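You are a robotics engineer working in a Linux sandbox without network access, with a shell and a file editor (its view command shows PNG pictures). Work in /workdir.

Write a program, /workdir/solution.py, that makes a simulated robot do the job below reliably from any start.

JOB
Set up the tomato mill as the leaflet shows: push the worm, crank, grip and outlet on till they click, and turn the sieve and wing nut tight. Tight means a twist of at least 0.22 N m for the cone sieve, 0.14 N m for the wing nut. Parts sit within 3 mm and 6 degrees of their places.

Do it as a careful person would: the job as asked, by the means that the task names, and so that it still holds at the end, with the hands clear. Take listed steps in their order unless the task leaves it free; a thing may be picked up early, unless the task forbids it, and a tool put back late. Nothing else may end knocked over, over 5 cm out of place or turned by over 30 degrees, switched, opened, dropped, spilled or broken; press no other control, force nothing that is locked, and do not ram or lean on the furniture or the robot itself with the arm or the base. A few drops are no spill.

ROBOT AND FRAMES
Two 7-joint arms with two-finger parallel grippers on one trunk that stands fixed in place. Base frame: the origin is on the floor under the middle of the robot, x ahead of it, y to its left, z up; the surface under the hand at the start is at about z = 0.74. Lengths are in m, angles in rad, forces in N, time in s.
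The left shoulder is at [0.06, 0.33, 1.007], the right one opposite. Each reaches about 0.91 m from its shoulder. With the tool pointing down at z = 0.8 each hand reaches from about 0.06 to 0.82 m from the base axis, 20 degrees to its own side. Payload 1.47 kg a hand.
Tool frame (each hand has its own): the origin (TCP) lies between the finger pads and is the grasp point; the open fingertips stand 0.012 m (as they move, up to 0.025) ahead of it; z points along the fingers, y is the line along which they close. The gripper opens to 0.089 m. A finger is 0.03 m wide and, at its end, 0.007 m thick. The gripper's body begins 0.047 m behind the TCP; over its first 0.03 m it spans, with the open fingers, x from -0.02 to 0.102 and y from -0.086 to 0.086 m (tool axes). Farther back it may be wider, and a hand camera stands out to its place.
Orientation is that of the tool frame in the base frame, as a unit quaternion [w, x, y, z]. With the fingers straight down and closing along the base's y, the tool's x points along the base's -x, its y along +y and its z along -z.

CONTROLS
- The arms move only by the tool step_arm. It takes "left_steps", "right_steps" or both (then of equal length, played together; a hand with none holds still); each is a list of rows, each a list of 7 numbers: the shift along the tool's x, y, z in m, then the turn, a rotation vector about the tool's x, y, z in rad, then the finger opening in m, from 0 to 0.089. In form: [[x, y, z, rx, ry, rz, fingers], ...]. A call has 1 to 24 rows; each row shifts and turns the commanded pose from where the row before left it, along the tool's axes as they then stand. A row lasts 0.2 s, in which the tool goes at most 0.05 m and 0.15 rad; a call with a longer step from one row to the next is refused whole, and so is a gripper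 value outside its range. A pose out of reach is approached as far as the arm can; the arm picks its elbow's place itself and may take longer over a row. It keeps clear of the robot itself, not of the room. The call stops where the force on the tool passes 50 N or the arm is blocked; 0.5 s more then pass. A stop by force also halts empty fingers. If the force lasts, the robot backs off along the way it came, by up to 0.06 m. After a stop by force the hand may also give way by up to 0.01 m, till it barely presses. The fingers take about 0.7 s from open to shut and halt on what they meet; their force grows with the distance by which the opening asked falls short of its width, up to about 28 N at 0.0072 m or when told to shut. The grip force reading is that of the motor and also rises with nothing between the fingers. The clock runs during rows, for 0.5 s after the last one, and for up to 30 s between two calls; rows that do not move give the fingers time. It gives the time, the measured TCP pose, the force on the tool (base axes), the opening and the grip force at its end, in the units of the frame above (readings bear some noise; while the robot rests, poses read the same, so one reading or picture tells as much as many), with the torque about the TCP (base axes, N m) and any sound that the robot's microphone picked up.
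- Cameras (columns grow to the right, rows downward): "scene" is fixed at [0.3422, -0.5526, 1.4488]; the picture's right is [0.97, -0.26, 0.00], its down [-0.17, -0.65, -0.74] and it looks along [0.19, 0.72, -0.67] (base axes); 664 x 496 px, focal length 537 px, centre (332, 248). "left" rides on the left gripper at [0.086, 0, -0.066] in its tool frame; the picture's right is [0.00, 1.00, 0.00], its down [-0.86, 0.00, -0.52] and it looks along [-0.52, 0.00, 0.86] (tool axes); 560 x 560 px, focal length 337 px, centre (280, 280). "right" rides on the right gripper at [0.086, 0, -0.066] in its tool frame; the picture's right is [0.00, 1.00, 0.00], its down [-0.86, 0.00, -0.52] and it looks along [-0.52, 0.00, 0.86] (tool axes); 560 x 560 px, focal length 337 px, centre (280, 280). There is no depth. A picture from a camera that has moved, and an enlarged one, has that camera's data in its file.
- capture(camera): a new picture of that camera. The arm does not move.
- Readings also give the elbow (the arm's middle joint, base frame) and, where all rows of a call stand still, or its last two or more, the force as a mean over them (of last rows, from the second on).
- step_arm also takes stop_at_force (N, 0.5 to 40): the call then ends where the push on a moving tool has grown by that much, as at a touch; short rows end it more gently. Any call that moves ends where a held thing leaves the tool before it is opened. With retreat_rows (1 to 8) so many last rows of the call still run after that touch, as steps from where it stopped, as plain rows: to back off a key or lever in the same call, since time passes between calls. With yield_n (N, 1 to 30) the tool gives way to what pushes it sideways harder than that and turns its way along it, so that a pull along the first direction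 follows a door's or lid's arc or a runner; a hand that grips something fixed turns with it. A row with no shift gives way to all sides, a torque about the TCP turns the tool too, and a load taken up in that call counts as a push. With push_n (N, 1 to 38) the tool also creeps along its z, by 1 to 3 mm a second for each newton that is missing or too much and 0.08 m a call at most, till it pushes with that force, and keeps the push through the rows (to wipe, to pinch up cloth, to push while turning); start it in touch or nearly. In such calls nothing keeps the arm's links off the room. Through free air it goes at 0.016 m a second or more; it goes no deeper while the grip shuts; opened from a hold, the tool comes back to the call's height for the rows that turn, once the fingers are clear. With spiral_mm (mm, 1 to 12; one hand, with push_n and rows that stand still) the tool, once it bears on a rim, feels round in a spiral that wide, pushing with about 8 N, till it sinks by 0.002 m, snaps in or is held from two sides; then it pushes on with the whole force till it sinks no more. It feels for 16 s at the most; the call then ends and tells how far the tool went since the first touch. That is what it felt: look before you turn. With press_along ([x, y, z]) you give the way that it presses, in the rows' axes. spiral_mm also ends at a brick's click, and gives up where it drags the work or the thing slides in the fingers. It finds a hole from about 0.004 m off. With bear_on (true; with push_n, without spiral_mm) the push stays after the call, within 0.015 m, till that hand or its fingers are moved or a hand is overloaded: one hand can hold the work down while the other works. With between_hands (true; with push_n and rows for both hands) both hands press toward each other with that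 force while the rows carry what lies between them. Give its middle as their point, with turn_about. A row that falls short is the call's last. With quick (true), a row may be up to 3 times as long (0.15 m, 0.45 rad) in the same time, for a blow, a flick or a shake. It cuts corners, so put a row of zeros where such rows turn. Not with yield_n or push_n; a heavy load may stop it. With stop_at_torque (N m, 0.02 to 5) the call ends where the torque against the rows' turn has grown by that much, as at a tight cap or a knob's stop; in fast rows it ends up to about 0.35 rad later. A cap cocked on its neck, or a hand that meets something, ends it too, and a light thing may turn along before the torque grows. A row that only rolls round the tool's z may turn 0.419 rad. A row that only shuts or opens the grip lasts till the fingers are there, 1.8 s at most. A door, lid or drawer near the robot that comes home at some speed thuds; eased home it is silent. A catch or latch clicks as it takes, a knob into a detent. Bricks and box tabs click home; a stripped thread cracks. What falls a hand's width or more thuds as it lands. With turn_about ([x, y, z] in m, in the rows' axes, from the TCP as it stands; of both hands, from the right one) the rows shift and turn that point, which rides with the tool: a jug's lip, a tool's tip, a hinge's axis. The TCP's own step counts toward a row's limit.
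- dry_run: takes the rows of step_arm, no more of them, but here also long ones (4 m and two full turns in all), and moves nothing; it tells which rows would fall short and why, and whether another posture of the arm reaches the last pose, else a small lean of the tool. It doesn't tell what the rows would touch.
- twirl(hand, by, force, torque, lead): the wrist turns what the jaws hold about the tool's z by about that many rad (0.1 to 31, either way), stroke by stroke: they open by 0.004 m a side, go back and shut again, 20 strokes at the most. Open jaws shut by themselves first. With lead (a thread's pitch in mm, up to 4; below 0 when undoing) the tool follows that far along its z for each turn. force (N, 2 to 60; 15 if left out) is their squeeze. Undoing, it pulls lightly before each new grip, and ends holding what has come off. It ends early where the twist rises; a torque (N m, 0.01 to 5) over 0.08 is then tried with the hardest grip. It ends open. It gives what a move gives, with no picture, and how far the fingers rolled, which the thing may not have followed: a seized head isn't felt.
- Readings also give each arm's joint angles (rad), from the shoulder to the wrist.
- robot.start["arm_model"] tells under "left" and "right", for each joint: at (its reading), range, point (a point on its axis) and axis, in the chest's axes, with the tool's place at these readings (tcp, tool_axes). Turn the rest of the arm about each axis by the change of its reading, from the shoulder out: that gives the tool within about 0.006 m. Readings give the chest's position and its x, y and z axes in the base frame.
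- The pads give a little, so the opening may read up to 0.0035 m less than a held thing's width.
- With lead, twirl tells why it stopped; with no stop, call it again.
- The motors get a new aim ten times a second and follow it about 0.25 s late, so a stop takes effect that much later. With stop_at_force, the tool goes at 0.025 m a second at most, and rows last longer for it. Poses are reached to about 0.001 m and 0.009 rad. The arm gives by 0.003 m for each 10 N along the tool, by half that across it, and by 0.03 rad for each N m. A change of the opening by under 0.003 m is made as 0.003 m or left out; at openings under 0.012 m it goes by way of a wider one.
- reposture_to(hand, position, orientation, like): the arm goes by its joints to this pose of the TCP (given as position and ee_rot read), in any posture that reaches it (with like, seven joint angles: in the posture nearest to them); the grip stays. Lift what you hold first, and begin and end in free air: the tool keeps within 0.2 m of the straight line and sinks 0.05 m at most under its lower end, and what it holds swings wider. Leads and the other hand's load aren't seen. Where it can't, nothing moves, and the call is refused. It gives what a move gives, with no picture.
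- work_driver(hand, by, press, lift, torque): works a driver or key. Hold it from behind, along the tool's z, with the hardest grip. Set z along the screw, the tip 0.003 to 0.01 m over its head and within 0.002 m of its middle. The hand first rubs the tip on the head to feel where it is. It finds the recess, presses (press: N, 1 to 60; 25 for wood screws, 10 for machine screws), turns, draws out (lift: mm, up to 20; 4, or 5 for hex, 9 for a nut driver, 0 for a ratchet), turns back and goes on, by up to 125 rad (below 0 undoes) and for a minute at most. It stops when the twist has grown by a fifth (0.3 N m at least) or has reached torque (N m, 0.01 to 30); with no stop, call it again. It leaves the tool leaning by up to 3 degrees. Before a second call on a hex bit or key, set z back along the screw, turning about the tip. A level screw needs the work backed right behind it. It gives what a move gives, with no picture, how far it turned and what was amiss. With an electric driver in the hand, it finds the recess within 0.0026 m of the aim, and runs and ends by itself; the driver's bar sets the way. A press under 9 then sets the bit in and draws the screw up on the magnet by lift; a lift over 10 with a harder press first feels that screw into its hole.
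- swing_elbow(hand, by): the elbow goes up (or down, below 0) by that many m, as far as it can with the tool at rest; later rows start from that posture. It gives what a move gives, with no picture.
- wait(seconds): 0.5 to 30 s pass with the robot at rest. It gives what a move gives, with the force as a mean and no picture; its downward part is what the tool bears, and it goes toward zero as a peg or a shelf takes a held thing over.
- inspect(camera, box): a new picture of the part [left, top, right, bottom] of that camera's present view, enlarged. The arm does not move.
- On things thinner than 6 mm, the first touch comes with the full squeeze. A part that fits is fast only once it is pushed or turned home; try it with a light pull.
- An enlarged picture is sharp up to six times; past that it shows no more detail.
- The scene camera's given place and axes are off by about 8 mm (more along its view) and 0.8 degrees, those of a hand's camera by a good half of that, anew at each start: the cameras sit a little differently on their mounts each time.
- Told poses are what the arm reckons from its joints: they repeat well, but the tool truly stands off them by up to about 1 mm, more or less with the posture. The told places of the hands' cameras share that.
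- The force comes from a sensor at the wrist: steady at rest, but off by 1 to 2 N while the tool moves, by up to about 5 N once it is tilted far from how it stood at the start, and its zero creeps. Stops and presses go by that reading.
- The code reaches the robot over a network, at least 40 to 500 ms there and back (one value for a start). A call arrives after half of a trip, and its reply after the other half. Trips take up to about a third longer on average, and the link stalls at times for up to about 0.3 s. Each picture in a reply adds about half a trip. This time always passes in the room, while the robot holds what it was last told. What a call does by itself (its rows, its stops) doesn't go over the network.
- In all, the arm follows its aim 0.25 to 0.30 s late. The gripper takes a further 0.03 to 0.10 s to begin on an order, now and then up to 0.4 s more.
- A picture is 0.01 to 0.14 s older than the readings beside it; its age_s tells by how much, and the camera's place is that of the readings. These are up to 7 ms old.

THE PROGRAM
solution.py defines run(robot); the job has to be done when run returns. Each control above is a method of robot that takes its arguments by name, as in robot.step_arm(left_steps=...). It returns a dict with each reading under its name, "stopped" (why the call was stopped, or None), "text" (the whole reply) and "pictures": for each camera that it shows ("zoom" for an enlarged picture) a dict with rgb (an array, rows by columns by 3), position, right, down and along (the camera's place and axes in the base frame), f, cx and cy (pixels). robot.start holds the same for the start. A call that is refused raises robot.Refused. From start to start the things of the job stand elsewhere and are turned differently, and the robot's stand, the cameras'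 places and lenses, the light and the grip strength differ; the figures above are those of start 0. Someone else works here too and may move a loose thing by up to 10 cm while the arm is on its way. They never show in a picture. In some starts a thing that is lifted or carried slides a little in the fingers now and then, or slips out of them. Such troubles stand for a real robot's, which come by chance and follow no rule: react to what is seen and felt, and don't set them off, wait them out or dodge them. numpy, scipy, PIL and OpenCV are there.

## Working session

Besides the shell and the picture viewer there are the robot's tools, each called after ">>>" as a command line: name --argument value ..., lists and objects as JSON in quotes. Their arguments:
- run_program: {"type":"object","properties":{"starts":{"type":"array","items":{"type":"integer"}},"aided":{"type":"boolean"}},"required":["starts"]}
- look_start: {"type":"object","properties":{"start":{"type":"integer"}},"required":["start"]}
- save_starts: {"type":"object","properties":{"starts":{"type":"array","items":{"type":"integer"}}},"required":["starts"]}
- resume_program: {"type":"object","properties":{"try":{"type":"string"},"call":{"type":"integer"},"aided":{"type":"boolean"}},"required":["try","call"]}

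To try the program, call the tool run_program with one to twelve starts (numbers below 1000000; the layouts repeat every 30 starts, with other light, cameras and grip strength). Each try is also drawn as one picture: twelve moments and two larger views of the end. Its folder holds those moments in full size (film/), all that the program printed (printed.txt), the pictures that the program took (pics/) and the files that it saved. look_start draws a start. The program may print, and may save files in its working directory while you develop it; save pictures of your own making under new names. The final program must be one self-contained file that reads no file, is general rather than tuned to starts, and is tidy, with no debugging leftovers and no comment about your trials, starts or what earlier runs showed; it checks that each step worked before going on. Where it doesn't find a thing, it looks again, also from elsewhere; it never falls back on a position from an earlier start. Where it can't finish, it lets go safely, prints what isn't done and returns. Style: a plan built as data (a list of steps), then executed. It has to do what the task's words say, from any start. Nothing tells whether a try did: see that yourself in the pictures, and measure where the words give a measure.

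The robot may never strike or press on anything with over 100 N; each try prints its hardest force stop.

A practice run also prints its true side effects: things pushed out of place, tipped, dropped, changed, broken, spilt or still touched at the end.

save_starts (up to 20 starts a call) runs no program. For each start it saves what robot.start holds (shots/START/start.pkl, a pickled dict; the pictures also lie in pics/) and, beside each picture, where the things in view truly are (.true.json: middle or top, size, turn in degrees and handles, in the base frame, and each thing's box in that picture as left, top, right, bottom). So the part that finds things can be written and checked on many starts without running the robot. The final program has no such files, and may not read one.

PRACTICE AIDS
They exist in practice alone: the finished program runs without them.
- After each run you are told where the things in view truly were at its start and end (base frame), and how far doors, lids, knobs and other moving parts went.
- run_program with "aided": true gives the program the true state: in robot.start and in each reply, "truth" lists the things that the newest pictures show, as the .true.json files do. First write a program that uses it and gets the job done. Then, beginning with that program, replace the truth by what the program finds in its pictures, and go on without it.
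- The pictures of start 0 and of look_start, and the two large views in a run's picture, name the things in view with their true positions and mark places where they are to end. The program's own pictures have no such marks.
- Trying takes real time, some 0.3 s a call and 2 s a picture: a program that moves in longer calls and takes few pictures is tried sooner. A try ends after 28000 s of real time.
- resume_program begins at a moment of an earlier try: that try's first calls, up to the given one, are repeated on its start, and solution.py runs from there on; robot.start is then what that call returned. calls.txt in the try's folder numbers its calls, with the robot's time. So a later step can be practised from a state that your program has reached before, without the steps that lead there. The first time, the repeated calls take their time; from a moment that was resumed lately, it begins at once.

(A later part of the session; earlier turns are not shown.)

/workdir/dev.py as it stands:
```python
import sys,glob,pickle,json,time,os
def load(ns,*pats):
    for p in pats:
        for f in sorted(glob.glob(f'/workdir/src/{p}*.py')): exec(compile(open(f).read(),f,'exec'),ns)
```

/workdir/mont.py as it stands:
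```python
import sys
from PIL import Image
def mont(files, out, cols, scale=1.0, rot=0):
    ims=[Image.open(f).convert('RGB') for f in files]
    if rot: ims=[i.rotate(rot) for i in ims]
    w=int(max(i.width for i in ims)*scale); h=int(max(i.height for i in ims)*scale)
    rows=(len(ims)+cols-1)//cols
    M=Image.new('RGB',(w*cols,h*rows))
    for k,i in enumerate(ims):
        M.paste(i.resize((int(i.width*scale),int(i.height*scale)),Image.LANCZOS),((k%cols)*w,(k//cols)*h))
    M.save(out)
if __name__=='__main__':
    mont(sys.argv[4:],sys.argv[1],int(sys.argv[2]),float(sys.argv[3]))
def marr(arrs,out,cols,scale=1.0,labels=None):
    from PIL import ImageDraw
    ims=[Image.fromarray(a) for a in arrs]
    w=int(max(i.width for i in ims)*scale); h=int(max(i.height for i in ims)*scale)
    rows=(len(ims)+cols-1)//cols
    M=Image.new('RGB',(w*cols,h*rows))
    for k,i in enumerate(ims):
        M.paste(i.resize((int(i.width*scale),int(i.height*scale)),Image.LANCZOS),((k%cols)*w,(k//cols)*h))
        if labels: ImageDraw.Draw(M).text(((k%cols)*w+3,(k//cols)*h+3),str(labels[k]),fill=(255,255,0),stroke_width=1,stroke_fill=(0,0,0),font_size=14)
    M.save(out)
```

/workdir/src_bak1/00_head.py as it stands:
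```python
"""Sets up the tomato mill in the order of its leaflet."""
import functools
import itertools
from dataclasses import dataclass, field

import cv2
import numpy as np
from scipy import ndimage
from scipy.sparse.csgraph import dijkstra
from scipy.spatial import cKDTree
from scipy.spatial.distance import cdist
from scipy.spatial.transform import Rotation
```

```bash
            rig.grip(hand, way.grasp.opening)
            tight = borne - rig.twisting(hand, T) > TIGHT_ENOUGH * part.twist
            if flick and not tight and not across_wings and turned > 0.9 * STROKE:
                rig.glide(hand, way.tools[6])
                rig.glide(hand, way.tools[7], pace=0.005, stop_at_force=12)
                rig.glide(hand, way.tools[8], arc[-1])
            rig.glide(hand, *arc[int(min(turned / STROKE, 0.99) * 4)::-1], spin=0.14)
            if tight:
                break
        rig.glide(hand, way.tools[0])
        self.poses[part] = seat
        if not tight:
            raise Setback(f"the {part.name} did not come tight")

    def check(self, part):
        """Lets go of the part and makes sure that it sits in its place."""
        self.release(part)
        sideways, along, angle = self.misfit(part)
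        if np.hypot(sideways, along) > (2.5 if part.travel else 1.5) * MM or angle > np.radians(4):
            if not part.travel:
                self.mounted.remove(part)
            raise Setback(f"the {part.name} is {np.hypot(sideways, along) / MM:.1f} mm and "
                          f"{np.degrees(angle):.0f} degrees off its place")
        seat = self.seat_of(part)
        self.poses[part] = seat @ turn(Z * roll_of(inverse(seat) @ self.poses[part]))


E
python - <<'E'
from ed import *
sub('src/80_fit.py','HARDEST_PUSH = 32\n','HARDEST_PUSH = 32\nTIGHT_ENOUGH = 1.5          # times the twist that is asked\n')
sub('src/44_room.py','''    def around(self''','''    def apart_from_things(self, balls):
        return min((shape.distance(apply(to_shape, balls[:, :3])) - balls[:, 3]).min() for shape, to_shape, _ in self.things)

    def around(self''')
sub('src/25_parts.py','''the usual one first
''','''the usual one first
    proud: float = 0.0  # how far it stands off its seat until it is made fast
    turns: float = 0.0  # the length of its thread
    twist: float = 0.0  # the torque at which it counts as tight
''','0.1473, 0, (-X,))','0.1473, 0, (-X,), proud=0.0012)','(Y, -Y, Z - 0.05 * X))','(Y, -Y, Z - 0.05 * X), proud=0.0012)','0.0147, 2, (Z, Y))','0.0147, 2, (Z, Y), proud=0.0038, turns=3, twist=0.14)',
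'0.0295, 0, (Z, X, -Z))','0.0295, 0, (Z, X, -Z), proud=0.0012)','(Z, X - 0.157 * Z))','(Z, X - 0.157 * Z), proud=0.005, turns=1.5, twist=0.22)','(Z, X + 0.066 * Z, -Z))','(Z, X + 0.066 * Z, -Z), proud=0.0012)')
sub('src/46_grasps.py','floor=2, spare=36),','floor=2, spare=36)[1::2],')
sub('devtail.py',"mounted=[p.name for p in getattr(b,'mounted',[])])","mounted=[p.name for p in getattr(b,'mounted',[])],homes=b.homes,clicked=r.clicked)","b.floor=TABLE\n","b.floor=TABLE; b.homes=S.get('homes',{}); rig.clicked=S.get('clicked',False)\n")
open('devtail.py','a').write('''
def _desc(a):
    if isinstance(a,Part): return a.name
    if isinstance(a,Way): return 'Way(inf)' if not np.isfinite(a.cost) else 'Way(%.2f %s w%.0f tilt%.0f at %s z %s)'%(a.cost,a.hand,a.grasp.width*1000,np.degrees(angle_of(-a.grasp.tool[:3,2],Z)),np.round((a.place[:3,3]-ORG)*1000),a.tools[0][:3,2])
    if isinstance(a,(tuple,list)): return '('+' '.join(map(_desc,a))+')'
    if isinstance(a,(str,bool,np.bool_)) or a is None: return str(a)
    return '.'
def _trace(cls,name,enter=True):
    f=getattr(cls,name)
    def g(self,*a,**k):
        t=time.process_time()
        if enter: P('>',name,_desc(a)[:80])
        out=f(self,*a,**k)
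        if not enter or out is not None: P('<',name,_desc(a)[:60],_desc(out),'cpu %.1f'%(time.process_time()-t))
        return out
    setattr(cls,name,g)
for _n in 'set_aside pick put_down line_up slide put_on lead_on hang click tighten check search'.split(): _trace(Fitter,_n)
for _n in 'handling best_way glance'.split(): _trace(Fitter,_n,False)
_som=Fitter.see_on_mill
def _som2(self,part):
    try: _som(self,part)
    finally:
        v=self.rig.last; T=self.poses[part]; s=Sight(v,part.shape,lambda x:inverse(v.camera)@T,v.cover(self.things(part)),300).support(0); off=inverse(self.seat_of(part))@T
        P('on mill',part.name,'%.2f'%(s.sum()/(len(s)+10)),len(s),off[:3,3]*1000,'tilt %.1f roll %.1f'%(np.degrees(angle_of(off[:3,2],Z)),np.degrees(roll_of(off))),'middle',(apply(T,part.shape.middle)-ORG)*1000); truth(self,part.name)
        saveim(draw(v,part.shape,T,things=self.things(part)),'on_'+part.name.replace(' ',''))
Fitter.see_on_mill=_som2
_tw=Rig.twisting
def _tw2(self,h,T):
    t=_tw(self,h,T); P('twist %.3f'%t); return t
Rig.twisting=_tw2
''')
E
cat > x0.py <<'E'
def resume(robot,run,n,call=None):
    import glob
    b=begin(robot,glob.glob(f'/workdir/runs/{run:03d}*/state_{n}.pkl')[0])
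    if call: NC[0]=call; b.rig.readings.update(robot.start)
    return b,b.rig
def tr(b,hand,name):
    b.rig.picture(hand); truth(b,name)
def mv(b,hand,d,n=1,still=0,**o):
    r=b.rig; P('mv',np.array(d)); return r.rows(hand,[np.r_[r.tool(hand)[:3,:3].T@np.array(d)*MM/n,0,0,0]]*n+[np.zeros(6)]*still,**o)
E
cat > t9.py <<'E'
from off import *
b=state(32,353); r=b.rig
b.poses[NUT]=b.mill@NUT.seat@turn(Z*np.radians(234))
for h in HANDS: print(b.home(h), r.arms[h].tcp(b.home(h))[0])
for part in (GRIP,SIEVE,OUTLET,HOPPER,PUSHER,CUP,DISH):
    w=b.handling(part,b.lying(part),b.berths(part))
    if part is GRIP:
        b.handling(part,b.lying(part),b.berths(part),b.loose(part))
        sp=b.free_spots(part); print((sp.poses[::12,:3,3]-ORG)*1000,sp.costs[::12])
        on=b.handling(part,sp,b.berths(part)); b.handling(part,b.lying(part),Berths(on[0].place @ spins(part), 0.0, sp.run_up))
    b.poses[part]=b.seat_of(part); b.mounted.append(part)
E
python t9.py
```

```text
[-0.25 -0.51  0.18  1.97  0.11  1.67  2.61] [[-0.9   0.44  0.01  0.38]
 [ 0.44  0.9  -0.02  0.32]
 [-0.02 -0.01 -1.    1.16]
 [ 0.    0.    0.    1.  ]]
[-0.03 -0.63  0.07  2.04  0.21  1.6   2.28] [[-0.6  -0.79  0.12  0.36]
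 [-0.77  0.61  0.17 -0.26]
 [-0.21  0.02 -0.98  1.17]
 [ 0.    0.    0.    1.  ]]
[353] < handling (grip . .) (Way(inf) Way(inf)) cpu 0.5
[353] < handling (grip . . (hopper outlet cup pusher sieve dish)) (Way(inf) Way(inf)) cpu 0.4
[[-210.    -20.   -130.02]
 [-150.     20.   -130.02]
 [-250.    -80.   -130.02]
 [  50.    400.   -130.02]
 [ -70.    400.   -130.02]
 [-250.   -180.   -130.02]] [0.06 0.4  0.55 0.63 0.66 0.69]
[353] < handling (grip . .) (Way(inf) Way(inf)) cpu 0.3Traceback (most recent call last):
  File "/workdir/t9.py", line 10, in <module>
    on=b.handling(part,sp,b.berths(part)); b.handling(part,b.lying(part),Berths(on[0].place @ spins(part), 0.0, sp.run_up))
                                                                                ~~~~~~~~~~~~^~~~~~~~~~~~~
ValueError: matmul: Input operand 0 does not have enough dimensions (has 0, gufunc core with signature (n?,k),(k,m?)->(n?,m?) requires 1)
```

```bash
cd /workdir && ls && wc -l src/* && cat mk.sh lg sh off.py x0.py
```

```text
__pycache__
armv.py
ba.py
c1.py
c2.py
c3.py
cal.pkl
d1.py
d2.py
d3.py
dev.py
devtail.py
df.py
dims.py
dv.py
e1.py
e2.py
e3.py
ed.py
kin.py
lf.py
lg
lib0.py
mills.pkl
mk.sh
mont.py
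off.py
ortho.py
pics
prof.py
ref0.pkl
runs
sh
shots
solution.py
src
src_bak1
start0
surv.pkl
t1.py
t10.py
t2.py
t3.py
t4.py
t5.py
t6.py
t7.py
t8.py
t9.py
v
x0.py
   14 src/00_head.py
   69 src/10_frames.py
  118 src/20_shapes.py
  122 src/25_parts.py
   32 src/27_hand.py
  146 src/30_fit.py
  162 src/32_find.py
   55 src/40_chain.py
  104 src/42_body.py
  127 src/44_room.py
   84 src/46_grasps.py
  121 src/50_rig.py
  112 src/55_bench.py
  135 src/60_look.py
  330 src/70_carry.py
  187 src/80_fit.py
 1918 total
#!/bin/bash
cd /workdir; cat src/[0-8]*.py devtail.py $1 > solution.py; python -m py_compile solution.py
#!/bin/bash
d=$(ls -d /workdir/runs/${1:-*}* | tail -1); echo $d; sed -e 's/[a-z]* joints allow a turn about the tool.s z of: \[[^]]*\]//' -e "s/{'seconds': 0.5}//" -e "s/the force on the tool changed by as much as was asked/dF/" -e "s/; the commanded pose now lies on the row.s line, as far along as the tool got//" -e "s/  */ /g" -e "s/step_arm //" -e "s/, press_along: [^]]*]//" -e "s/, .press_along.: [^]]*]//" -e "s/'//g" $d/log.txt | cut -c1-${2:-330}
#!/bin/bash
cd /workdir; ./lg "" ${1:-400}; d=$(ls -d runs/* | tail -1); tail -12 $d/printed.txt; ls $d/*.jpg >/dev/null 2>&1 && python mont.py v/m1.png ${2:-4} ${3:-0.7} $d/*.jpg
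import os; os.environ['OMP_NUM_THREADS']='1'
from dev import *
load(globals(),'[0-8]')
exec(open('/workdir/devtail.py').read()); exec(open('/workdir/x0.py').read())
from mont import marr
def state(run,n):
    so=sys.stdout; cwd=os.getcwd(); os.chdir('/tmp'); b=begin(None,glob.glob(f'/workdir/runs/{run:03d}*/state_{n}.pkl')[0]); sys.stdout=so; os.chdir(cwd); return b
def resume(robot,run,n,call=None):
    import glob
    b=begin(robot,glob.glob(f'/workdir/runs/{run:03d}*/state_{n}.pkl')[0])
    if call: NC[0]=call; b.rig.readings.update(robot.start)
    return b,b.rig
def tr(b,hand,name):
    b.rig.picture(hand); truth(b,name)
def mv(b,hand,d,n=1,still=0,**o):
    r=b.rig; P('mv',np.array(d)); return r.rows(hand,[np.r_[r.tool(hand)[:3,:3].T@np.array(d)*MM/n,0,0,0]]*n+[np.zeros(6)]*still,**o)
```

```bash
cd /workdir && cat src/00_head.py src/10_frames.py src/20_shapes.py src/25_parts.py
```

```text
"""Sets up the tomato mill in the order of its leaflet."""
import functools
import itertools
import re
from dataclasses import dataclass

import cv2
import numpy as np
from scipy import ndimage
from scipy.sparse.csgraph import dijkstra
from scipy.spatial import cKDTree
from scipy.spatial.distance import cdist
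from scipy.spatial.transform import Rotation

# ---------------------------------------------------------------- frames

X, Y, Z = np.eye(3)
MM = 0.001
TABLE = 0.74
HANDS = ("left", "right")


def unit(v):
    v = np.asarray(v, float)
    return v / np.maximum(np.linalg.norm(v, axis=-1, keepdims=True), 1e-12)


def pose(position=(0, 0, 0), rotation=np.eye(3)):
    T = np.eye(4)
    T[:3, :3], T[:3, 3] = rotation, position
    return T


def shift(x=0.0, y=0.0, z=0.0):
    return pose((x, y, z))


def turn(vector):
    return pose(rotation=cv2.Rodrigues(np.array(vector, float))[0])


def aimed(position, z, x):
    """The pose whose z axis is z and whose x axis lies nearest to x."""
    z = unit(z)
    y = unit(np.cross(z, x))
    return pose(position, np.column_stack([np.cross(y, z), y, z]))


def inverse(T):
    return pose(-T[:3, :3].T @ T[:3, 3], T[:3, :3].T)


def apply(T, points):
    return np.asarray(points, float) @ T[:3, :3].T + T[:3, 3]


def twist(six):
    """The pose made of a shift (first three numbers) and a rotation vector."""
    return pose(six[:3]) @ turn(six[3:])


def untwist(T):
    return np.r_[T[:3, 3], Rotation.from_matrix(T[:3, :3]).as_rotvec()]


def apart(A, B):
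    """Distance and angle between two poses."""
    step = untwist(inverse(A) @ B)
    return np.linalg.norm(step[:3]), np.linalg.norm(step[3:])


def between(A, B, step, angle):
    """Poses on the straight way from A (left out) to B."""
    distance, turned = apart(A, B)
    count = int(max(1, np.ceil(distance / step), np.ceil(turned / angle)))
    whole = untwist(inverse(A) @ B)
    return [A @ twist(whole * k / count) for k in range(1, count + 1)]


def angle_of(a, b):
    return np.arccos(np.clip(unit(a) @ unit(b), -1, 1))


# ---------------------------------------------------------------- shapes

def lathe(profile, place=np.eye(4), sides=40):
    """Rings of a turned solid from (radius, height) pairs in mm, counter-clockwise round its section."""
    radius, height = np.array(profile, float).T[:, :, None] * MM
    angle = np.arange(sides) * 2 * np.pi / sides
    return apply(place, np.stack([radius * np.cos(angle), radius * np.sin(angle), height + 0 * angle], -1))


def prism(outline, low, high, place=np.eye(4)):
    """Rings of a counter-clockwise outline in mm, drawn out between two heights."""
    outline = np.array(outline, float)
    middle = outline * 0 + outline.mean(0)
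    levels = ((middle, low), (outline, low), (outline, high), (middle, high))
    return apply(place, MM * np.array([np.c_[ring, np.full(len(ring), z)] for ring, z in levels]))


def rounded(half_x, half_y, radius, steps=5):
    corners = []
    for quarter, (sx, sy) in enumerate(((1, 1), (-1, 1), (-1, -1), (1, -1))):
        for angle in (quarter + np.linspace(0, 1, steps)) * np.pi / 2:
            corners.append((sx * (half_x - radius) + radius * np.cos(angle),
                            sy * (half_y - radius) + radius * np.sin(angle)))
    return np.array(corners)


class Shape:
    """A mesh made of stacks of rings; smooth ones have no creases. It tells which edges a camera sees."""

    def __init__(self, *solids, smooth=()):
        edges, triangles, solids = [], [], (*smooth, *solids)
        for rings in solids:
            a, d = rings[:-1], rings[1:]
            b, c = np.roll(a, -1, 1), np.roll(d, -1, 1)
            normal = unit(np.cross(c - a, d - b) / MM ** 2)
            edges.append(np.stack([a, b, normal, np.roll(normal, 1, 0)], 2).reshape(-1, 4, 3))
            edges.append(np.stack([a, d, normal, np.roll(normal, 1, 1)], 2).reshape(-1, 4, 3))
            triangles += [np.stack(corners, 2).reshape(-1, 3, 3) for corners in ((a, b, c), (a, c, d))]
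        creased = np.concatenate([np.full(len(run), k >= 2 * len(smooth)) for k, run in enumerate(edges)])
        edges, triangles = np.concatenate(edges), np.concatenate(triangles)
        real = np.linalg.norm(edges[:, 1] - edges[:, 0], axis=1) > 1e-7
        self.start, self.end, self.side_a, self.side_b = edges[real].transpose(1, 0, 2)
        self.sharp = creased[real] & ((self.side_a * self.side_b).sum(1) < 0.8)
        normals = np.cross(triangles[:, 1] - triangles[:, 0], triangles[:, 2] - triangles[:, 0])
        area = np.linalg.norm(normals, axis=1) / 2
        real = area > 1e-12
        self.triangles, self.normals, self.areas = triangles[real], unit(normals[real]), area[real]
        self.corners = np.concatenate([rings.reshape(-1, 3) for rings in solids])
        self.middle = (self.corners.min(0) + self.corners.max(0)) / 2
        self.radius = np.linalg.norm(self.corners - self.middle, axis=1).max()
        self.skin, self.dots = self.surface(int(self.areas.sum() / (2.5 * MM) ** 2)), self.surface(16)

    def front(self, T):
        """The triangles that face a camera, in the camera's frame; T is the shape's pose in it."""
        facing = ((inverse(T)[:3, 3] - self.triangles[:, 0]) * self.normals).sum(1) > 0
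        return apply(T, self.triangles[facing])

    def outline(self, eye, count):
        """Points on the edges as seen from eye, hidden or not: edge, place on it, normal, is it a contour."""
        ray = unit((self.start + self.end) / 2 - eye)
        front_a, front_b = (self.side_a * ray).sum(1) < 0, (self.side_b * ray).sum(1) < 0
        contour = front_a != front_b
        across = np.cross(self.end - self.start, ray)
        length = np.linalg.norm(across, axis=1) * (contour | self.sharp & front_a)
        reached = np.cumsum(length)
        marks = (np.arange(count) + 0.5) * reached[-1] / count
        edge = np.searchsorted(reached, marks)
        outward = self.side_a[edge] + self.side_b[edge]
        outward -= ray[edge] * (outward * ray[edge]).sum(1, keepdims=True)
        across = across[edge] * np.where((across[edge] * outward).sum(1, keepdims=True) < 0, -1, 1)
        normal = unit(np.where(self.sharp[edge, None], across, outward))
        return edge, 1 - (reached[edge] - marks) / length[edge], normal, contour[edge]

    def on_edges(self, edge, part):
        return self.start[edge] + part[:, None] * (self.end - self.start)[edge]

    def surface(self, count):
        """Points spread evenly over the surface."""
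        reached = np.cumsum(self.areas)
        face = np.searchsorted(reached, (np.arange(count) + 0.5) * reached[-1] / count)
        weights = np.random.default_rng(0).dirichlet((1, 1, 1), count)
        return (self.triangles[face] * weights[:, :, None]).sum(1)

    def nearest(self):
        """A grid round the shape that holds the nearest surface point: its corner, its step, the grid."""
        step = max(0.0025, self.radius / 50)
        corner = self.corners.min(0) - 0.04
        grid = np.full((*((self.corners.max(0) + 0.04 - corner) / step).astype(int), 3), np.nan, np.float32)
        grid[tuple(((self.skin - corner) / step).astype(int).T)] = self.skin
        cells = ndimage.distance_transform_edt(np.isnan(grid[..., 0]), return_distances=False, return_indices=True)
        return corner, step, grid[tuple(cells)]

    def distance(self, points):
        corner, step, grid = self.nearest
        cells = np.clip(((points - corner) / step).astype(int), 0, np.array(grid.shape[:3]) - 1)
        return np.linalg.norm(points - grid[tuple(cells.T)], axis=1) - 0.0005


def hidden(points, triangles, slack=1.2 * MM):
    """Which points lie behind one of the triangles; all in a camera's frame."""
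    triangles = triangles[triangles[:, :, 2].min(1) > 0.01]
    spot = (points[:, :2] / points[:, 2:]).astype(np.float32)
    flat = (triangles[:, :, :2] / triangles[:, :, 2:]).astype(np.float32)
    low, high = flat.min(1), flat.max(1)
    point, face = np.nonzero((spot[:, :1] > low[:, 0]) & (spot[:, :1] < high[:, 0])
                             & (spot[:, 1:] > low[:, 1]) & (spot[:, 1:] < high[:, 1]))
    arms = flat[face] - spot[point, None]
    first, second = np.roll(arms, -1, 1), np.roll(arms, -2, 1)
    share = first[..., 0] * second[..., 1] - first[..., 1] * second[..., 0]
    inside = (share > 0).all(1) | (share < 0).all(1)
    point, face, share = point[inside], face[inside], share[inside]
    depth = share.sum(1) / (share / triangles[face, :, 2]).sum(1)
    covered = np.zeros(len(points), bool)
    covered[point[depth < points[point, 2] - slack]] = True
    return covered


# ---------------------------------------------------------------- the mill and its parts
# The mill's frame lies where the axes of barrel and throat cross: y along the barrel to its mouth, z up.
# A part's frame has z along its axis; each part goes to its seat against its own z. Sizes are in mm.

AXIS_HEIGHT = 0.130
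MILL = Shape(
    lathe([(6.4, -46), (14, -46), (14, -38), (26, -38), (26, -33), (28, -33), (28, -26), (26, -26), (26, 37.2),
           (28, 37.2), (28, 43), (26, 43), (26, 56), (21.2, 56), (21.2, -32), (6.4, -32), (6.4, -46)],
          aimed((0, 0, 0), Y, Z)),
    lathe([(17.6, 18), (22.5, 10), (22.5, 55), (19, 55), (17.6, 53), (17.6, 18)]),
    lathe([(0, -122.6), (26, -122.6), (14, -110), (12, -42), (16, -26), (0, -26)], shift(y=0.006)),
    prism(rounded(42.6, 39, 1.5, 3), -130, -122.6, shift(y=0.006)))
LEAFLET = Shape(prism([(0, -210), (2, -210), (2, 210), (0, 210)], 0, 297, shift(z=0.006) @ turn(Y * np.pi / 6)))
WORM_REST = Shape(prism(rounded(50, 24, 1, 2), 0, 4),
                  *[prism([(8, 4), (24, 4), (24, 16), (20, 21.5)], low, low + 14, aimed((0, 0, 0), side * X, side * Y))
                    for side in (1, -1) for low in (-41, 27)])


def worm_shape():
    z = np.linspace(62, 233, 70)[:, None]
    round_it = np.arange(18) * 2 * np.pi / 18
    angle = round_it + 2 * np.pi * (z - 62) / 20.07
    crest, core = np.interp(z, (147.5, 233), (20.7, 11.4)), np.interp(z, (147.5, 233), (12.4, 6.85))
    radius = core + (crest - core) * (0.5 + 0.5 * np.cos(round_it)) ** 1.82 * np.minimum(1, 0.3 + (z - 62) / 3.5)
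    rings = np.stack([radius * np.cos(angle), radius * np.sin(angle), z + 0 * angle], -1) * MM
    return Shape(lathe([(0, 0), (3.1, 0), (3.9, 0.8), (3.9, 16), (5.2, 16), (6, 16.8), (6, 62), (0, 62)], sides=24),
                 smooth=[np.concatenate([rings[:1] * Z, rings, rings[-1:] * Z])])


def crank_shape():
    return Shape(lathe([(6.3, 0), (12.5, 0), (12.5, 20), (6.3, 20), (6.3, 0)]),
                 prism([(10, -7), (80, -7), (80, 7), (10, 7)], 8.2, 15.8),
                 lathe([(0, 4.5), (12.5, 4.5), (12.5, 19.5), (4, 19.5), (4, 49.2), (3.2, 50), (0, 50)], shift(0.09)))


def nut_shape():
    wing = [(9.8, 3.6), (21, 10.9), (21, 22.9), (19, 24.7), (14.3, 24.7), (12.2, 22.9), (9.15, 13.8)]
    return Shape(lathe([(4.3, 0), (10, 0), (10, 13.8), (4.3, 13.8), (4.3, 0)]),
                 *[prism(wing, -2, 2, aimed((0, 0, 0), -side * Y, side * X)) for side in (1, -1)])


def dish_shape():
    levels = ((2, 0, 0), (2, 0, 1), (1, 1, 1), (0, 36, 1), (3.6, 36, 1), (4.6, 4, 1), (4.6, 4, 0))
    return Shape(MM * np.array([np.c_[rounded(42.4 - inset, 57.3 - inset, 14.7 - inset) * width, np.full(20, z)]
                                for inset, z, width in levels]))


def turned_shape(*profile):
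    return Shape(lathe(profile + profile[:1] * (profile[0][0] > 0)))


def dome(radius, top):
    """The rounded end of a wooden part."""
    return (radius, top - 6), (radius - 0.8, top - 3), (radius - 3, top - 0.8), (radius - 6, top), (0, top)


def seat(y, z, along, across=-Z):
    return aimed((0, y * MM, z * MM), along, across)


@dataclass(eq=False)
class Part:
    name: str
    shape: Shape
    colour: tuple       # red against green and green against blue, beside the counter's
    seat: np.ndarray    # its pose on the mill
    travel: float       # how far it slides to its seat
    sides: int          # how often it looks the same in a turn about its axis; 0 if it is round
    ups: tuple          # the directions that can point up where it rests, the usual one first
    proud: float = 0.0  # how far it stands off its seat until it is made fast
    turns: float = 0.0  # the length of its thread
    twist: float = 0.0  # the torque at which it counts as tight


STEEL, WHITE, RED, WOOD = (-0.01, -0.01), (0.015, 0.04), (0.77, 0.08), (0.14, 0.21)
BRASS, GREEN = (0.105, 0.3), (-0.115, 0.12)
WORM = Part("worm", worm_shape(), WHITE, seat(-91.3, 0, Y), 0.1473, 0, (-X,), proud=0.0012)
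BUSH = Part("bush", turned_shape((7.4, 0), (14, 0), (14, 10), (7.4, 10), (6.4, 9), (6.4, 1)),
            BRASS, seat(-46, 0, -Y), 0.0453, 0, (Z, X))
CRANK = Part("crank", crank_shape(), STEEL, seat(-56.3, 0, -Y), 0.035, 1, (Y, -Y, Z - 0.05 * X), proud=0.0012)
NUT = Part("wing nut", nut_shape(), STEEL, seat(-76.6, 0, -Y), 0.0147, 2, (Z, Y), proud=0.0038, turns=3, twist=0.14)
GRIP = Part("grip", turned_shape((0, 30), (4.3, 30), (4.3, 0), (10, 0), (12.5, 31), *dome(12.5, 57)),
            WOOD, seat(-77, -90, -Y), 0.0295, 0, (Z, X, -Z), proud=0.0012)
SIEVE = Part("sieve", turned_shape((26.4, 0), (29.7, 0), (29.7, 12), (24, 12), (24, 16), (14.8, 98), (14.5, 109),
                                   (11.8, 109), (21.2, 16), (21.2, 9), (26.4, 9)),
             STEEL, seat(47, 0, Y), 0.093, 0, (Z, X - 0.157 * Z), proud=0.005, turns=1.5, twist=0.22)
OUTLET = Part("outlet", turned_shape((15.3, 0), (18.5, 0), (18.5, 21.5), (21, 38), (17.5, 38), (15.3, 21.5)),
              RED, seat(146.5, 0, Y), 0.010, 0, (Z, X + 0.066 * Z, -Z), proud=0.0012)
HOPPER = Part("hopper", turned_shape((14.4, 0), (17.2, 0), (17.2, 14), (20.5, 14), (61.3, 55.5), (61.3, 76),
                                     (58.3, 76), (58.3, 58), (22, 22), (14.4, 22)),
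              RED, seat(0, 41, Z, X), 0.014, 0, (Z, X + 0.795 * Z, -Z))
PUSHER = Part("pusher", turned_shape((0, 0), (13.2, 0), (13.2, 27.5), (19, 27.5), (19, 35.5), (11, 35.5), (9, 68.5),
                                     (14, 91), *dome(14, 113)),
              WOOD, seat(0, 35.5, Z, X), 0.082, 0, (Z, X - 0.07 * Z))
DISH = Part("dish", dish_shape(), WHITE, seat(102.7, -130, Z, Y), 0.0, 2, (Z,))
CUP = Part("cup", turned_shape((0, 0), (24.5, 0), (28, 45.5), (25, 45.5), (21.5, 3), (0, 3)),
           GREEN, seat(187.7, -130, Z, X), 0.0, 0, (Z, X + 0.077 * Z, -Z))
PARTS = (HOPPER, OUTLET, CUP, PUSHER, GRIP, BUSH, SIEVE, DISH, WORM, CRANK, NUT)


def resting(part, up, height=None):
    """The part's pose where it rests with its middle over the origin; its z axis leans toward x."""
    T = inverse(aimed((0, 0, 0), up, X if abs(unit(up)[2]) > 0.9 else Z))
    middle = apply(T, part.shape.middle)
    lift = -apply(T, part.shape.corners)[:, 2].min() if height is None else height - middle[2]
    return shift(-middle[0], -middle[1], TABLE + lift) @ T


def rests_of(part, usual):
    """The poses in which to look for a part: as it is laid out, or any way that it can come to lie."""
    lying = [resting(part, up) for up in part.ups[:1 if usual else None]]
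    if part is WORM:
        lying = [resting(part, -X, 0.026 if usual else 0.022)]
    rests = []
    for T in lying:
        upright = abs(T[2, 2]) > 0.99
        sides = part.sides if upright else 1
        count = int(2 * np.pi * np.clip(part.shape.radius, 0.03, 0.06) / (0.007 * sides)) if sides else 1
        rests += [turn(Z * 2 * np.pi * k / (count * max(sides, 1))) @ T for k in range(count)]
    return rests
```

```bash
cd /workdir && cat src/27_hand.py src/30_fit.py src/32_find.py
```

```text
# ---------------------------------------------------------------- the gripper and its camera

CAMERA = aimed((0.0864, 0, -0.0667), (-0.517, 0, 0.856), Y)
OPEN = 0.089


def fingertip(gap):
    """How far the fingertips stand ahead of the TCP; they swing on 55 mm links."""
    return np.sqrt(0.055 ** 2 - (gap / 2 - 0.009) ** 2) - 0.03004


@functools.lru_cache(maxsize=None)
def fingers(gap):
    """Pads, plates and ribs of both fingers in the tool's frame."""
    solids = []
    for side in (1, -1):
        tip = aimed((0, side * gap / 2, fingertip(gap)), side * Y, -side * X)
        solids += [prism(rounded(14.75, 19, 3) - (0, 20.75), 0.2, 2.2, tip),
                   prism(rounded(16, 20, 4) - (0, 20.55), 2.2, 7.1, tip),
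                   prism(rounded(8.2, 22, 5.8) - (0, 31), 7.1, 14, tip)]
    return Shape(*solids)


@functools.lru_cache(maxsize=None)
def knuckles(gap):
    """The rest of the gripper that its camera sees, drawn generously."""
    y, z = gap / 2 / MM, fingertip(gap) / MM
    return Shape(prism(rounded(24, 86, 8), -100, -45),
                 *[prism(rounded(17, 14, 3) + (0, side * (y + 11)), -50, z - 38) for side in (1, -1)],
                 *[prism(rounded(12, 24, 3) + (0, side * (y + 20)), -50, z - 46) for side in (1, -1)])


# ---------------------------------------------------------------- fitting shapes to pictures

def tones(rgb, blur):
    """Brightness, red against green and green against blue, as logarithms."""
    light = np.log(cv2.GaussianBlur(np.float32(rgb[..., :3]), (0, 0), blur) + 25)
    return light @ np.float32([[0.3, 1, 0], [0.5, -1, 1], [0.2, 0, -1]])


class Eye:
    """A hand's camera: its true seat on the hand, its arm's standing error, and its colour cast."""

    def __init__(self, picture):
        self.mount, self.offset = CAMERA, np.zeros(3)
        self.grey = np.median(tones(picture["rgb"], 2)[::8, ::8, 1:], (0, 1))
        self.f, self.centre, self.size = picture["f"], (picture["cx"], picture["cy"]), min(picture["rgb"].shape[:2])


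class View:
    """A hand camera's picture, with the opening that its hand had."""

    def __init__(self, picture, eye, gap):
        self.rgb, self.eye, self.gap = picture["rgb"], eye, gap
        self.told = aimed(picture["position"], picture["along"], picture["right"]) @ inverse(CAMERA)
        self.f, self.centre = picture["f"], np.array([picture["cx"], picture["cy"]]) - 0.5
        self.size = np.array(self.rgb.shape[1::-1])
        self.slopes = {}

    @property
    def tool(self):
        return pose(self.eye.offset) @ self.told

    @property
    def camera(self):
        return self.tool @ self.eye.mount

    def cover(self, things=()):
        """The triangles, in the camera's frame, of the gripper and of things given as (shape, pose)."""
        gripper = [(fingers(self.gap), self.tool), (knuckles(self.gap), self.tool)]
        return np.concatenate([shape.front(inverse(self.camera) @ T) for shape, T in gripper + list(things)])

    def project(self, points):
        return points[..., :2] / np.maximum(points[..., 2:], 0.005) * self.f + self.centre

    def shows(self, pixels, border=4):
        return ((pixels > border) & (pixels < self.size - 1 - border)).all(-1)

    def slope(self, blur):
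        """Each pixel's edge as a vector across it, in units of a just noticeable edge."""
        if blur not in self.slopes:
            soft = tones(self.rgb, blur)
            across, down = (cv2.Scharr(soft, -1, *order, scale=blur / 32) for order in ((1, 0), (0, 1)))
            lead = np.argmax(across ** 2 + down ** 2, -1)[..., None]
            slope = np.concatenate([np.take_along_axis(part, lead, -1) for part in (across, down)], -1)
            level = np.exp(soft[..., :1])
            slope *= level / cv2.GaussianBlur(level, (0, 0), 4 * blur)[..., None]
            self.slopes[blur] = slope / max(0.009, 2.5 * np.percentile(np.hypot(*slope[::4, ::4].T), 35))
        return self.slopes[blur]

    def edges_across(self, pixels, normals, reach):
        """Edges on the lines through the pixels along their normals: offsets and how clear each is."""
        step = max(0.7, reach / 14)
        offsets = np.arange(-int(reach / step) - 2, int(reach / step) + 3) * step
        slope, sideways = self.slope(2 ** int(np.clip(np.log2(step) + 0.5, 0, 3))), normals[:, ::-1] * [-1, 1]
        mean = 0
        for aside in (-2, 0, 2):
            spots = (pixels + aside * max(step, 1) * sideways)[:, None] + offsets[:, None] * normals[:, None]
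            mean = mean + cv2.remap(slope, spots.astype(np.float32), None, cv2.INTER_CUBIC) / 3
        strength = np.abs((mean * normals[:, None]).sum(-1))
        square_on = (strength ** 2 / ((mean ** 2).sum(-1) + 1e-9))[:, 1:-1]
        before, here, after = strength[:, :-2], strength[:, 1:-1], strength[:, 2:]
        peak = (here > before) & (here >= after)
        found = offsets[1:-1] + peak * 0.5 * step * (after - before) / np.maximum(2 * here - before - after, 1e-9)
        clear = peak * square_on ** 4 * here ** 2 / (here ** 2 + 1)
        return found, clear, np.sqrt(here / (here.max(1, keepdims=True) + 1e-9))


@dataclass
class Sight:
    """One shape in one picture. place gives its pose in the camera's frame for the numbers being fitted."""
    view: View
    shape: Shape
    place: object
    cover: np.ndarray
    count: int = 500

    def trace(self, x):
        """The edge points that the picture shows: points on the shape, pixels, normals, contour flags."""
        T = self.place(x)
        edge, part, normals, contour = self.shape.outline(inverse(T)[:3, 3], self.count)
        points = self.shape.on_edges(edge, part)
        seen = apply(T, points)
        pixels = self.view.project(seen)
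        keep = np.flatnonzero(self.view.shows(pixels) & (seen[:, 2] > 0.02))
        keep = keep[~hidden(seen[keep], np.concatenate([self.shape.front(T), self.cover]))]
        self.marks = edge[keep], part[keep]
        return points[keep], pixels[keep], unit((normals[keep] @ T[:3, :3].T)[:, :2]), contour[keep]

    def scale(self, x):
        """Pixels to the metre at the shape."""
        return self.view.f / max(apply(self.place(x), self.shape.middle)[2], 0.05)

    def support(self, x, tolerance=0.5 * MM):
        """For each edge point that should show, how well the picture bears it out (0 to 1)."""
        _, pixels, normals, _ = self.trace(x)
        if not len(pixels):
            return np.zeros(0)
        width = max(1.0, tolerance * self.scale(x))
        found, clear, _ = self.view.edges_across(pixels, normals, 2 * width)
        return (clear * np.exp(-0.5 * (found / width) ** 2)).max(1)


def fit(sights, spread, reaches, x=None):
    """Moves the numbers x, each expected within its spread, till the shapes' edges lie on those pictured.

    Gives the numbers and the share of the edges that the pictures bear out.
    """
    spread = np.asarray(spread, float)
    x = np.zeros(len(spread)) if x is None else np.array(x, float)
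    for reach in reaches:
        terms = []
        for sight in sights:
            points, pixels, normals, contour = sight.trace(x)
            if len(points) < 5:
                continue
            scale = sight.scale(x)
            moved = [sight.view.project(apply(sight.place(x + nudge), points)) for nudge in np.eye(len(x)) * 1e-6]
            J = ((np.array(moved) - pixels) * normals).sum(-1).T / 1e-6 * spread
            width = max(reach * MM * scale, 2.0)
            found, clear, rank = sight.view.edges_across(pixels, normals, width)
            trust = np.where(contour, 1.0, 0.5) / (1 + (0.4 * MM * scale) ** 2)
            terms.append((J, found, clear * rank, width, trust))
        step = np.zeros(len(x))
        for narrowing in np.geomspace(0.7, 0.25, 10):
            matrix, pull = np.eye(len(x)), -x / spread
            for J, found, clear, width, trust in terms:
                near = clear * np.exp(-0.5 * ((found - (J @ step)[:, None]) / (narrowing * width)) ** 2)
                total = near.sum(1)
                weight = trust / (total + 0.3)
                matrix += J.T @ (J * (weight * total)[:, None])
                pull += J.T @ (weight * (near * found).sum(1))
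            step = np.linalg.solve(matrix, pull)
        x += step * spread
    support = np.concatenate([sight.support(x) for sight in sights])
    return x, support.sum() / (len(support) + 10)


# ---------------------------------------------------------------- finding shapes

def nudged(T, x, about=(0, 0, 0)):
    """T shifted and turned along the base's axes by six numbers, about a point of its own."""
    pivot = apply(T, about)
    return pose(pivot + x[:3]) @ turn(x[3:6]) @ pose(-pivot) @ T


def likeness(view, colour):
    """How near each pixel's hue is to a colour (0 to 1); a paler or deeper shade counts for less."""
    colour = np.float32(colour)
    off = tones(view.rgb, 1.2)[..., 1:] - view.eye.grey - colour
    shade = (off @ colour / (colour @ colour + 0.001))[..., None] * colour
    return np.exp(-0.5 * ((off - 0.4 * shade) ** 2).sum(-1) / (0.035 + 0.12 * np.linalg.norm(colour)) ** 2)


class Chart:
    """A picture made ready for a search: how well each pixel suits an edge of each direction."""
    WAYS = 12

    def __init__(self, view, things):
        self.view = view
        free = np.ones(view.rgb.shape[:2], np.uint8)
        cover = view.cover(things)
        for triangle in view.project(cover[cover[:, :, 2].min(1) > 0.006]):
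            cv2.fillConvexPoly(free, np.round(triangle).astype(np.int32), 0)
        self.free = cv2.erode(free, np.ones((7, 7)), borderValue=0).astype(np.float32)
        slope = view.slope(1)
        size = (slope ** 2).sum(-1)
        self.edges = []
        for angle in np.arange(self.WAYS) * np.pi / self.WAYS:
            square_on = (slope @ np.float32([np.cos(angle), np.sin(angle)])) ** 2 / (size + 1e-9)
            near = cv2.GaussianBlur(cv2.dilate(square_on ** 6 * size / (size + 3), np.ones((3, 3))), (0, 0), 0.8)
            self.edges.append((near - 0.6 * cv2.GaussianBlur(near, (0, 0), 7)) * self.free)
        self.edges = np.array(self.edges)

    def pixels(self, points, shifts):
        """Flat pixel numbers of base-frame points for each shift over the counter: shifts by points."""
        to_camera = inverse(self.view.camera)
        seen, moved = apply(to_camera, points).astype(np.float32), (shifts @ to_camera[:3, :2].T).astype(np.float32)
        scale = self.view.f / np.maximum(seen[:, 2] + moved[:, 2:], 0.01)
        column, row = (np.clip((seen[:, k] + moved[:, k:k + 1]) * scale + float(self.view.centre[k] + 0.5),
                               0, int(self.view.size[k]) - 1).astype(np.int32) for k in (0, 1))
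        return row * int(self.view.size[0]) + column

    def votes(self, shape, T, shifts, hues):
        """For the shape at T, moved by each shift: how well the picture shows it, and how much could show."""
        local = inverse(self.view.camera) @ T
        edge, part, normals, _ = shape.outline(inverse(local)[:3, 3], 70)
        points, front = shape.on_edges(edge, part), shape.front(local)
        keep = ~hidden(apply(local, points), front)
        points, normals = points[keep], normals[keep] @ local[:3, :3].T
        way = np.round(np.arctan2(normals[:, 1], normals[:, 0]) * self.WAYS / np.pi).astype(int) % self.WAYS
        pixels = self.pixels(apply(T, points), shifts)
        votes = self.edges.ravel()[pixels + way * self.free.size].mean(1)
        if hues is not None:
            votes *= 0.15 + hues.ravel()[self.pixels(apply(T, shape.dots), shifts)].mean(1)
        return votes, self.free.ravel()[pixels].mean(1)


def sweep(charts, shape, rests, area, colour=None, count=4, step=0.003):
    """Tries the shape in each of its rests all over an area of the counter; gives the likeliest poses."""
    grid = np.stack(np.meshgrid(*[np.arange(low, high, step) for low, high in zip(*area)], indexing="ij"), -1)
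    spots = grid.reshape(-1, 2)
    hues = [None if colour is None else likeness(chart.view, colour) for chart in charts]
    middle, busy = apply(rests[0], shape.middle)[None], []
    for chart, hue in zip(charts, hues):
        marks = chart.edges.max(0) * (1 if hue is None else cv2.dilate(hue, np.ones((5, 5))))
        width = 2 * int(min(shape.radius, 0.04) * chart.view.f / (chart.view.camera[2, 3] - TABLE)) + 1
        busy.append(cv2.blur(marks, (width, width)).ravel()[chart.pixels(middle, spots)[:, 0]] > 0.04)
    worth = np.flatnonzero(np.any(busy, 0))
    _, patches = np.unique(np.floor(spots[worth] / 0.15), axis=0, return_inverse=True)
    best, which = np.zeros(len(spots)), np.zeros(len(spots), int)
    for patch in np.unique(patches):
        cells = worth[patches == patch]
        centre = spots[cells].mean(0)
        useful = [k for k in range(len(charts)) if busy[k][cells].any()]
        for number, rest in enumerate(rests):
            votes, seen = np.sum([charts[k].votes(shape, shift(*centre) @ rest, spots[cells] - centre, hues[k])
                                  for k in useful], 0)
            score = votes / (seen + 0.6)
            which[cells[score > best[cells]]] = number
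            best[cells] = np.maximum(best[cells], score)
    around = ndimage.maximum_filter(best.reshape(grid.shape[:2]), int(max(0.02, min(shape.radius, 0.06)) / step)).ravel()
    peaks = np.flatnonzero((best == around) & (best > 0.5 * best.max()))
    return [shift(*spots[k]) @ rests[which[k]] for k in peaks[np.argsort(-best[peaks])][:count]]


def settle(views, shape, T, spread, reaches, things=(), count=400, play=0.4 * MM):
    """The pose near T at which the shape fits the pictures, and the share of its edges that they bear out.

    Each picture's place may be off by play.
    """
    def place(view, k):
        to_camera = inverse(view.camera)
        return lambda x: to_camera @ pose(x[6 + 3 * k:9 + 3 * k]) @ nudged(T, x, shape.middle)

    sights = [Sight(view, shape, place(view, k), view.cover(things), count) for k, view in enumerate(views)]
    x, support = fit(sights, np.r_[spread, np.full(3 * len(views), play)], reaches)
    return nudged(T, x, shape.middle), support


def calibrate(eyes, views, mill, reaches):
    """Sets both eyes right by pictures of the mill and of their own fingers; gives the mill's pose."""
    def own_numbers(eye, x):
        return x[6 + 9 * eyes.index(eye):][:9]

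    def fingers_in(view):
        return lambda x: inverse(view.eye.mount @ twist(own_numbers(view.eye, x)[:6]))

    def mill_in(view, k):
        to_tool, to_camera = inverse(view.tool), fingers_in(view)
        return lambda x: (to_camera(x) @ to_tool @ pose(x[24 + 3 * k:][:3] - own_numbers(view.eye, x)[6:])
                          @ nudged(mill, x))

    sights = [Sight(view, MILL, mill_in(view, k), view.cover()) for k, view in enumerate(views)]
    own = [Sight(view, fingers(view.gap), fingers_in(view), knuckles(view.gap).front(inverse(view.eye.mount)))
           for view in views]
    spread = MM * np.r_[10, 10, 0.01, 0.01, 0.01, 10, np.tile((4, 4, 8, 10, 10, 10, 0.6, 0.6, 0.6), 2),
                        np.full(3 * len(views), 0.3)]
    x, _ = fit(own, spread, [reach / 2 for reach in reaches if reach > 2])
    x, _ = fit(sights + own, spread, reaches, x)
    for eye in eyes:
        eye.mount, eye.offset = eye.mount @ twist(own_numbers(eye, x)[:6]), eye.offset + own_numbers(eye, x)[6:]
    return nudged(mill, x)


def examine(views, part, guess, things, reaches):
    """Fits a resting part near a guess; gives a score from its edges and colour, and its pose."""
    fits = [settle(views, part.shape, start, freedom(part, start), reaches, things, 300)
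            for start in screwed_on(part, guess)]
    T, support = max(fits, key=lambda entry: entry[1])
    hues = []
    for view in views:
        dots = apply(inverse(view.camera) @ T, part.shape.dots)
        pixels = view.project(dots)
        column, row = pixels[view.shows(pixels) & ~hidden(dots, view.cover(things))].astype(int).T
        hues += list(likeness(view, part.colour)[row, column])
    return support * min(1, 0.3 + 1.4 * sum(hues) / (len(hues) + 1)), T


def candidates(views, part, things, area, usual):
    """Poses at which the pictures seem to show the part, with their scores, the best first."""
    guesses = sweep([Chart(view, things) for view in views], part.shape, rests_of(part, usual), area, part.colour)
    return sorted((examine(views, part, guess, things, (5, 3, 2)) for guess in guesses), key=lambda entry: -entry[0])


def screwed_on(part, T):
    """Poses that look much like T: the worm's flights fit again when it is screwed along."""
    if part is not WORM:
        return [T]
    return [T @ shift(z=0.02 * turns) @ turn(Z * 2 * np.pi * turns) for turns in np.linspace(-1, 1, 9)]


def freedom(part, T):
    """How far a resting part may be from where it seems to be, in each of six ways."""
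    if abs(T[2, 2]) > 0.999:
        return 0.005, 0.005, 0.0003, 1e-4, 1e-4, 0.2 if part.sides else 1e-4
    lean = 0.03 if part in (WORM, CRANK) else 0.1
    return 0.005, 0.005, 0.002 if part is WORM else 0.0007, lean, lean, 0.2
```

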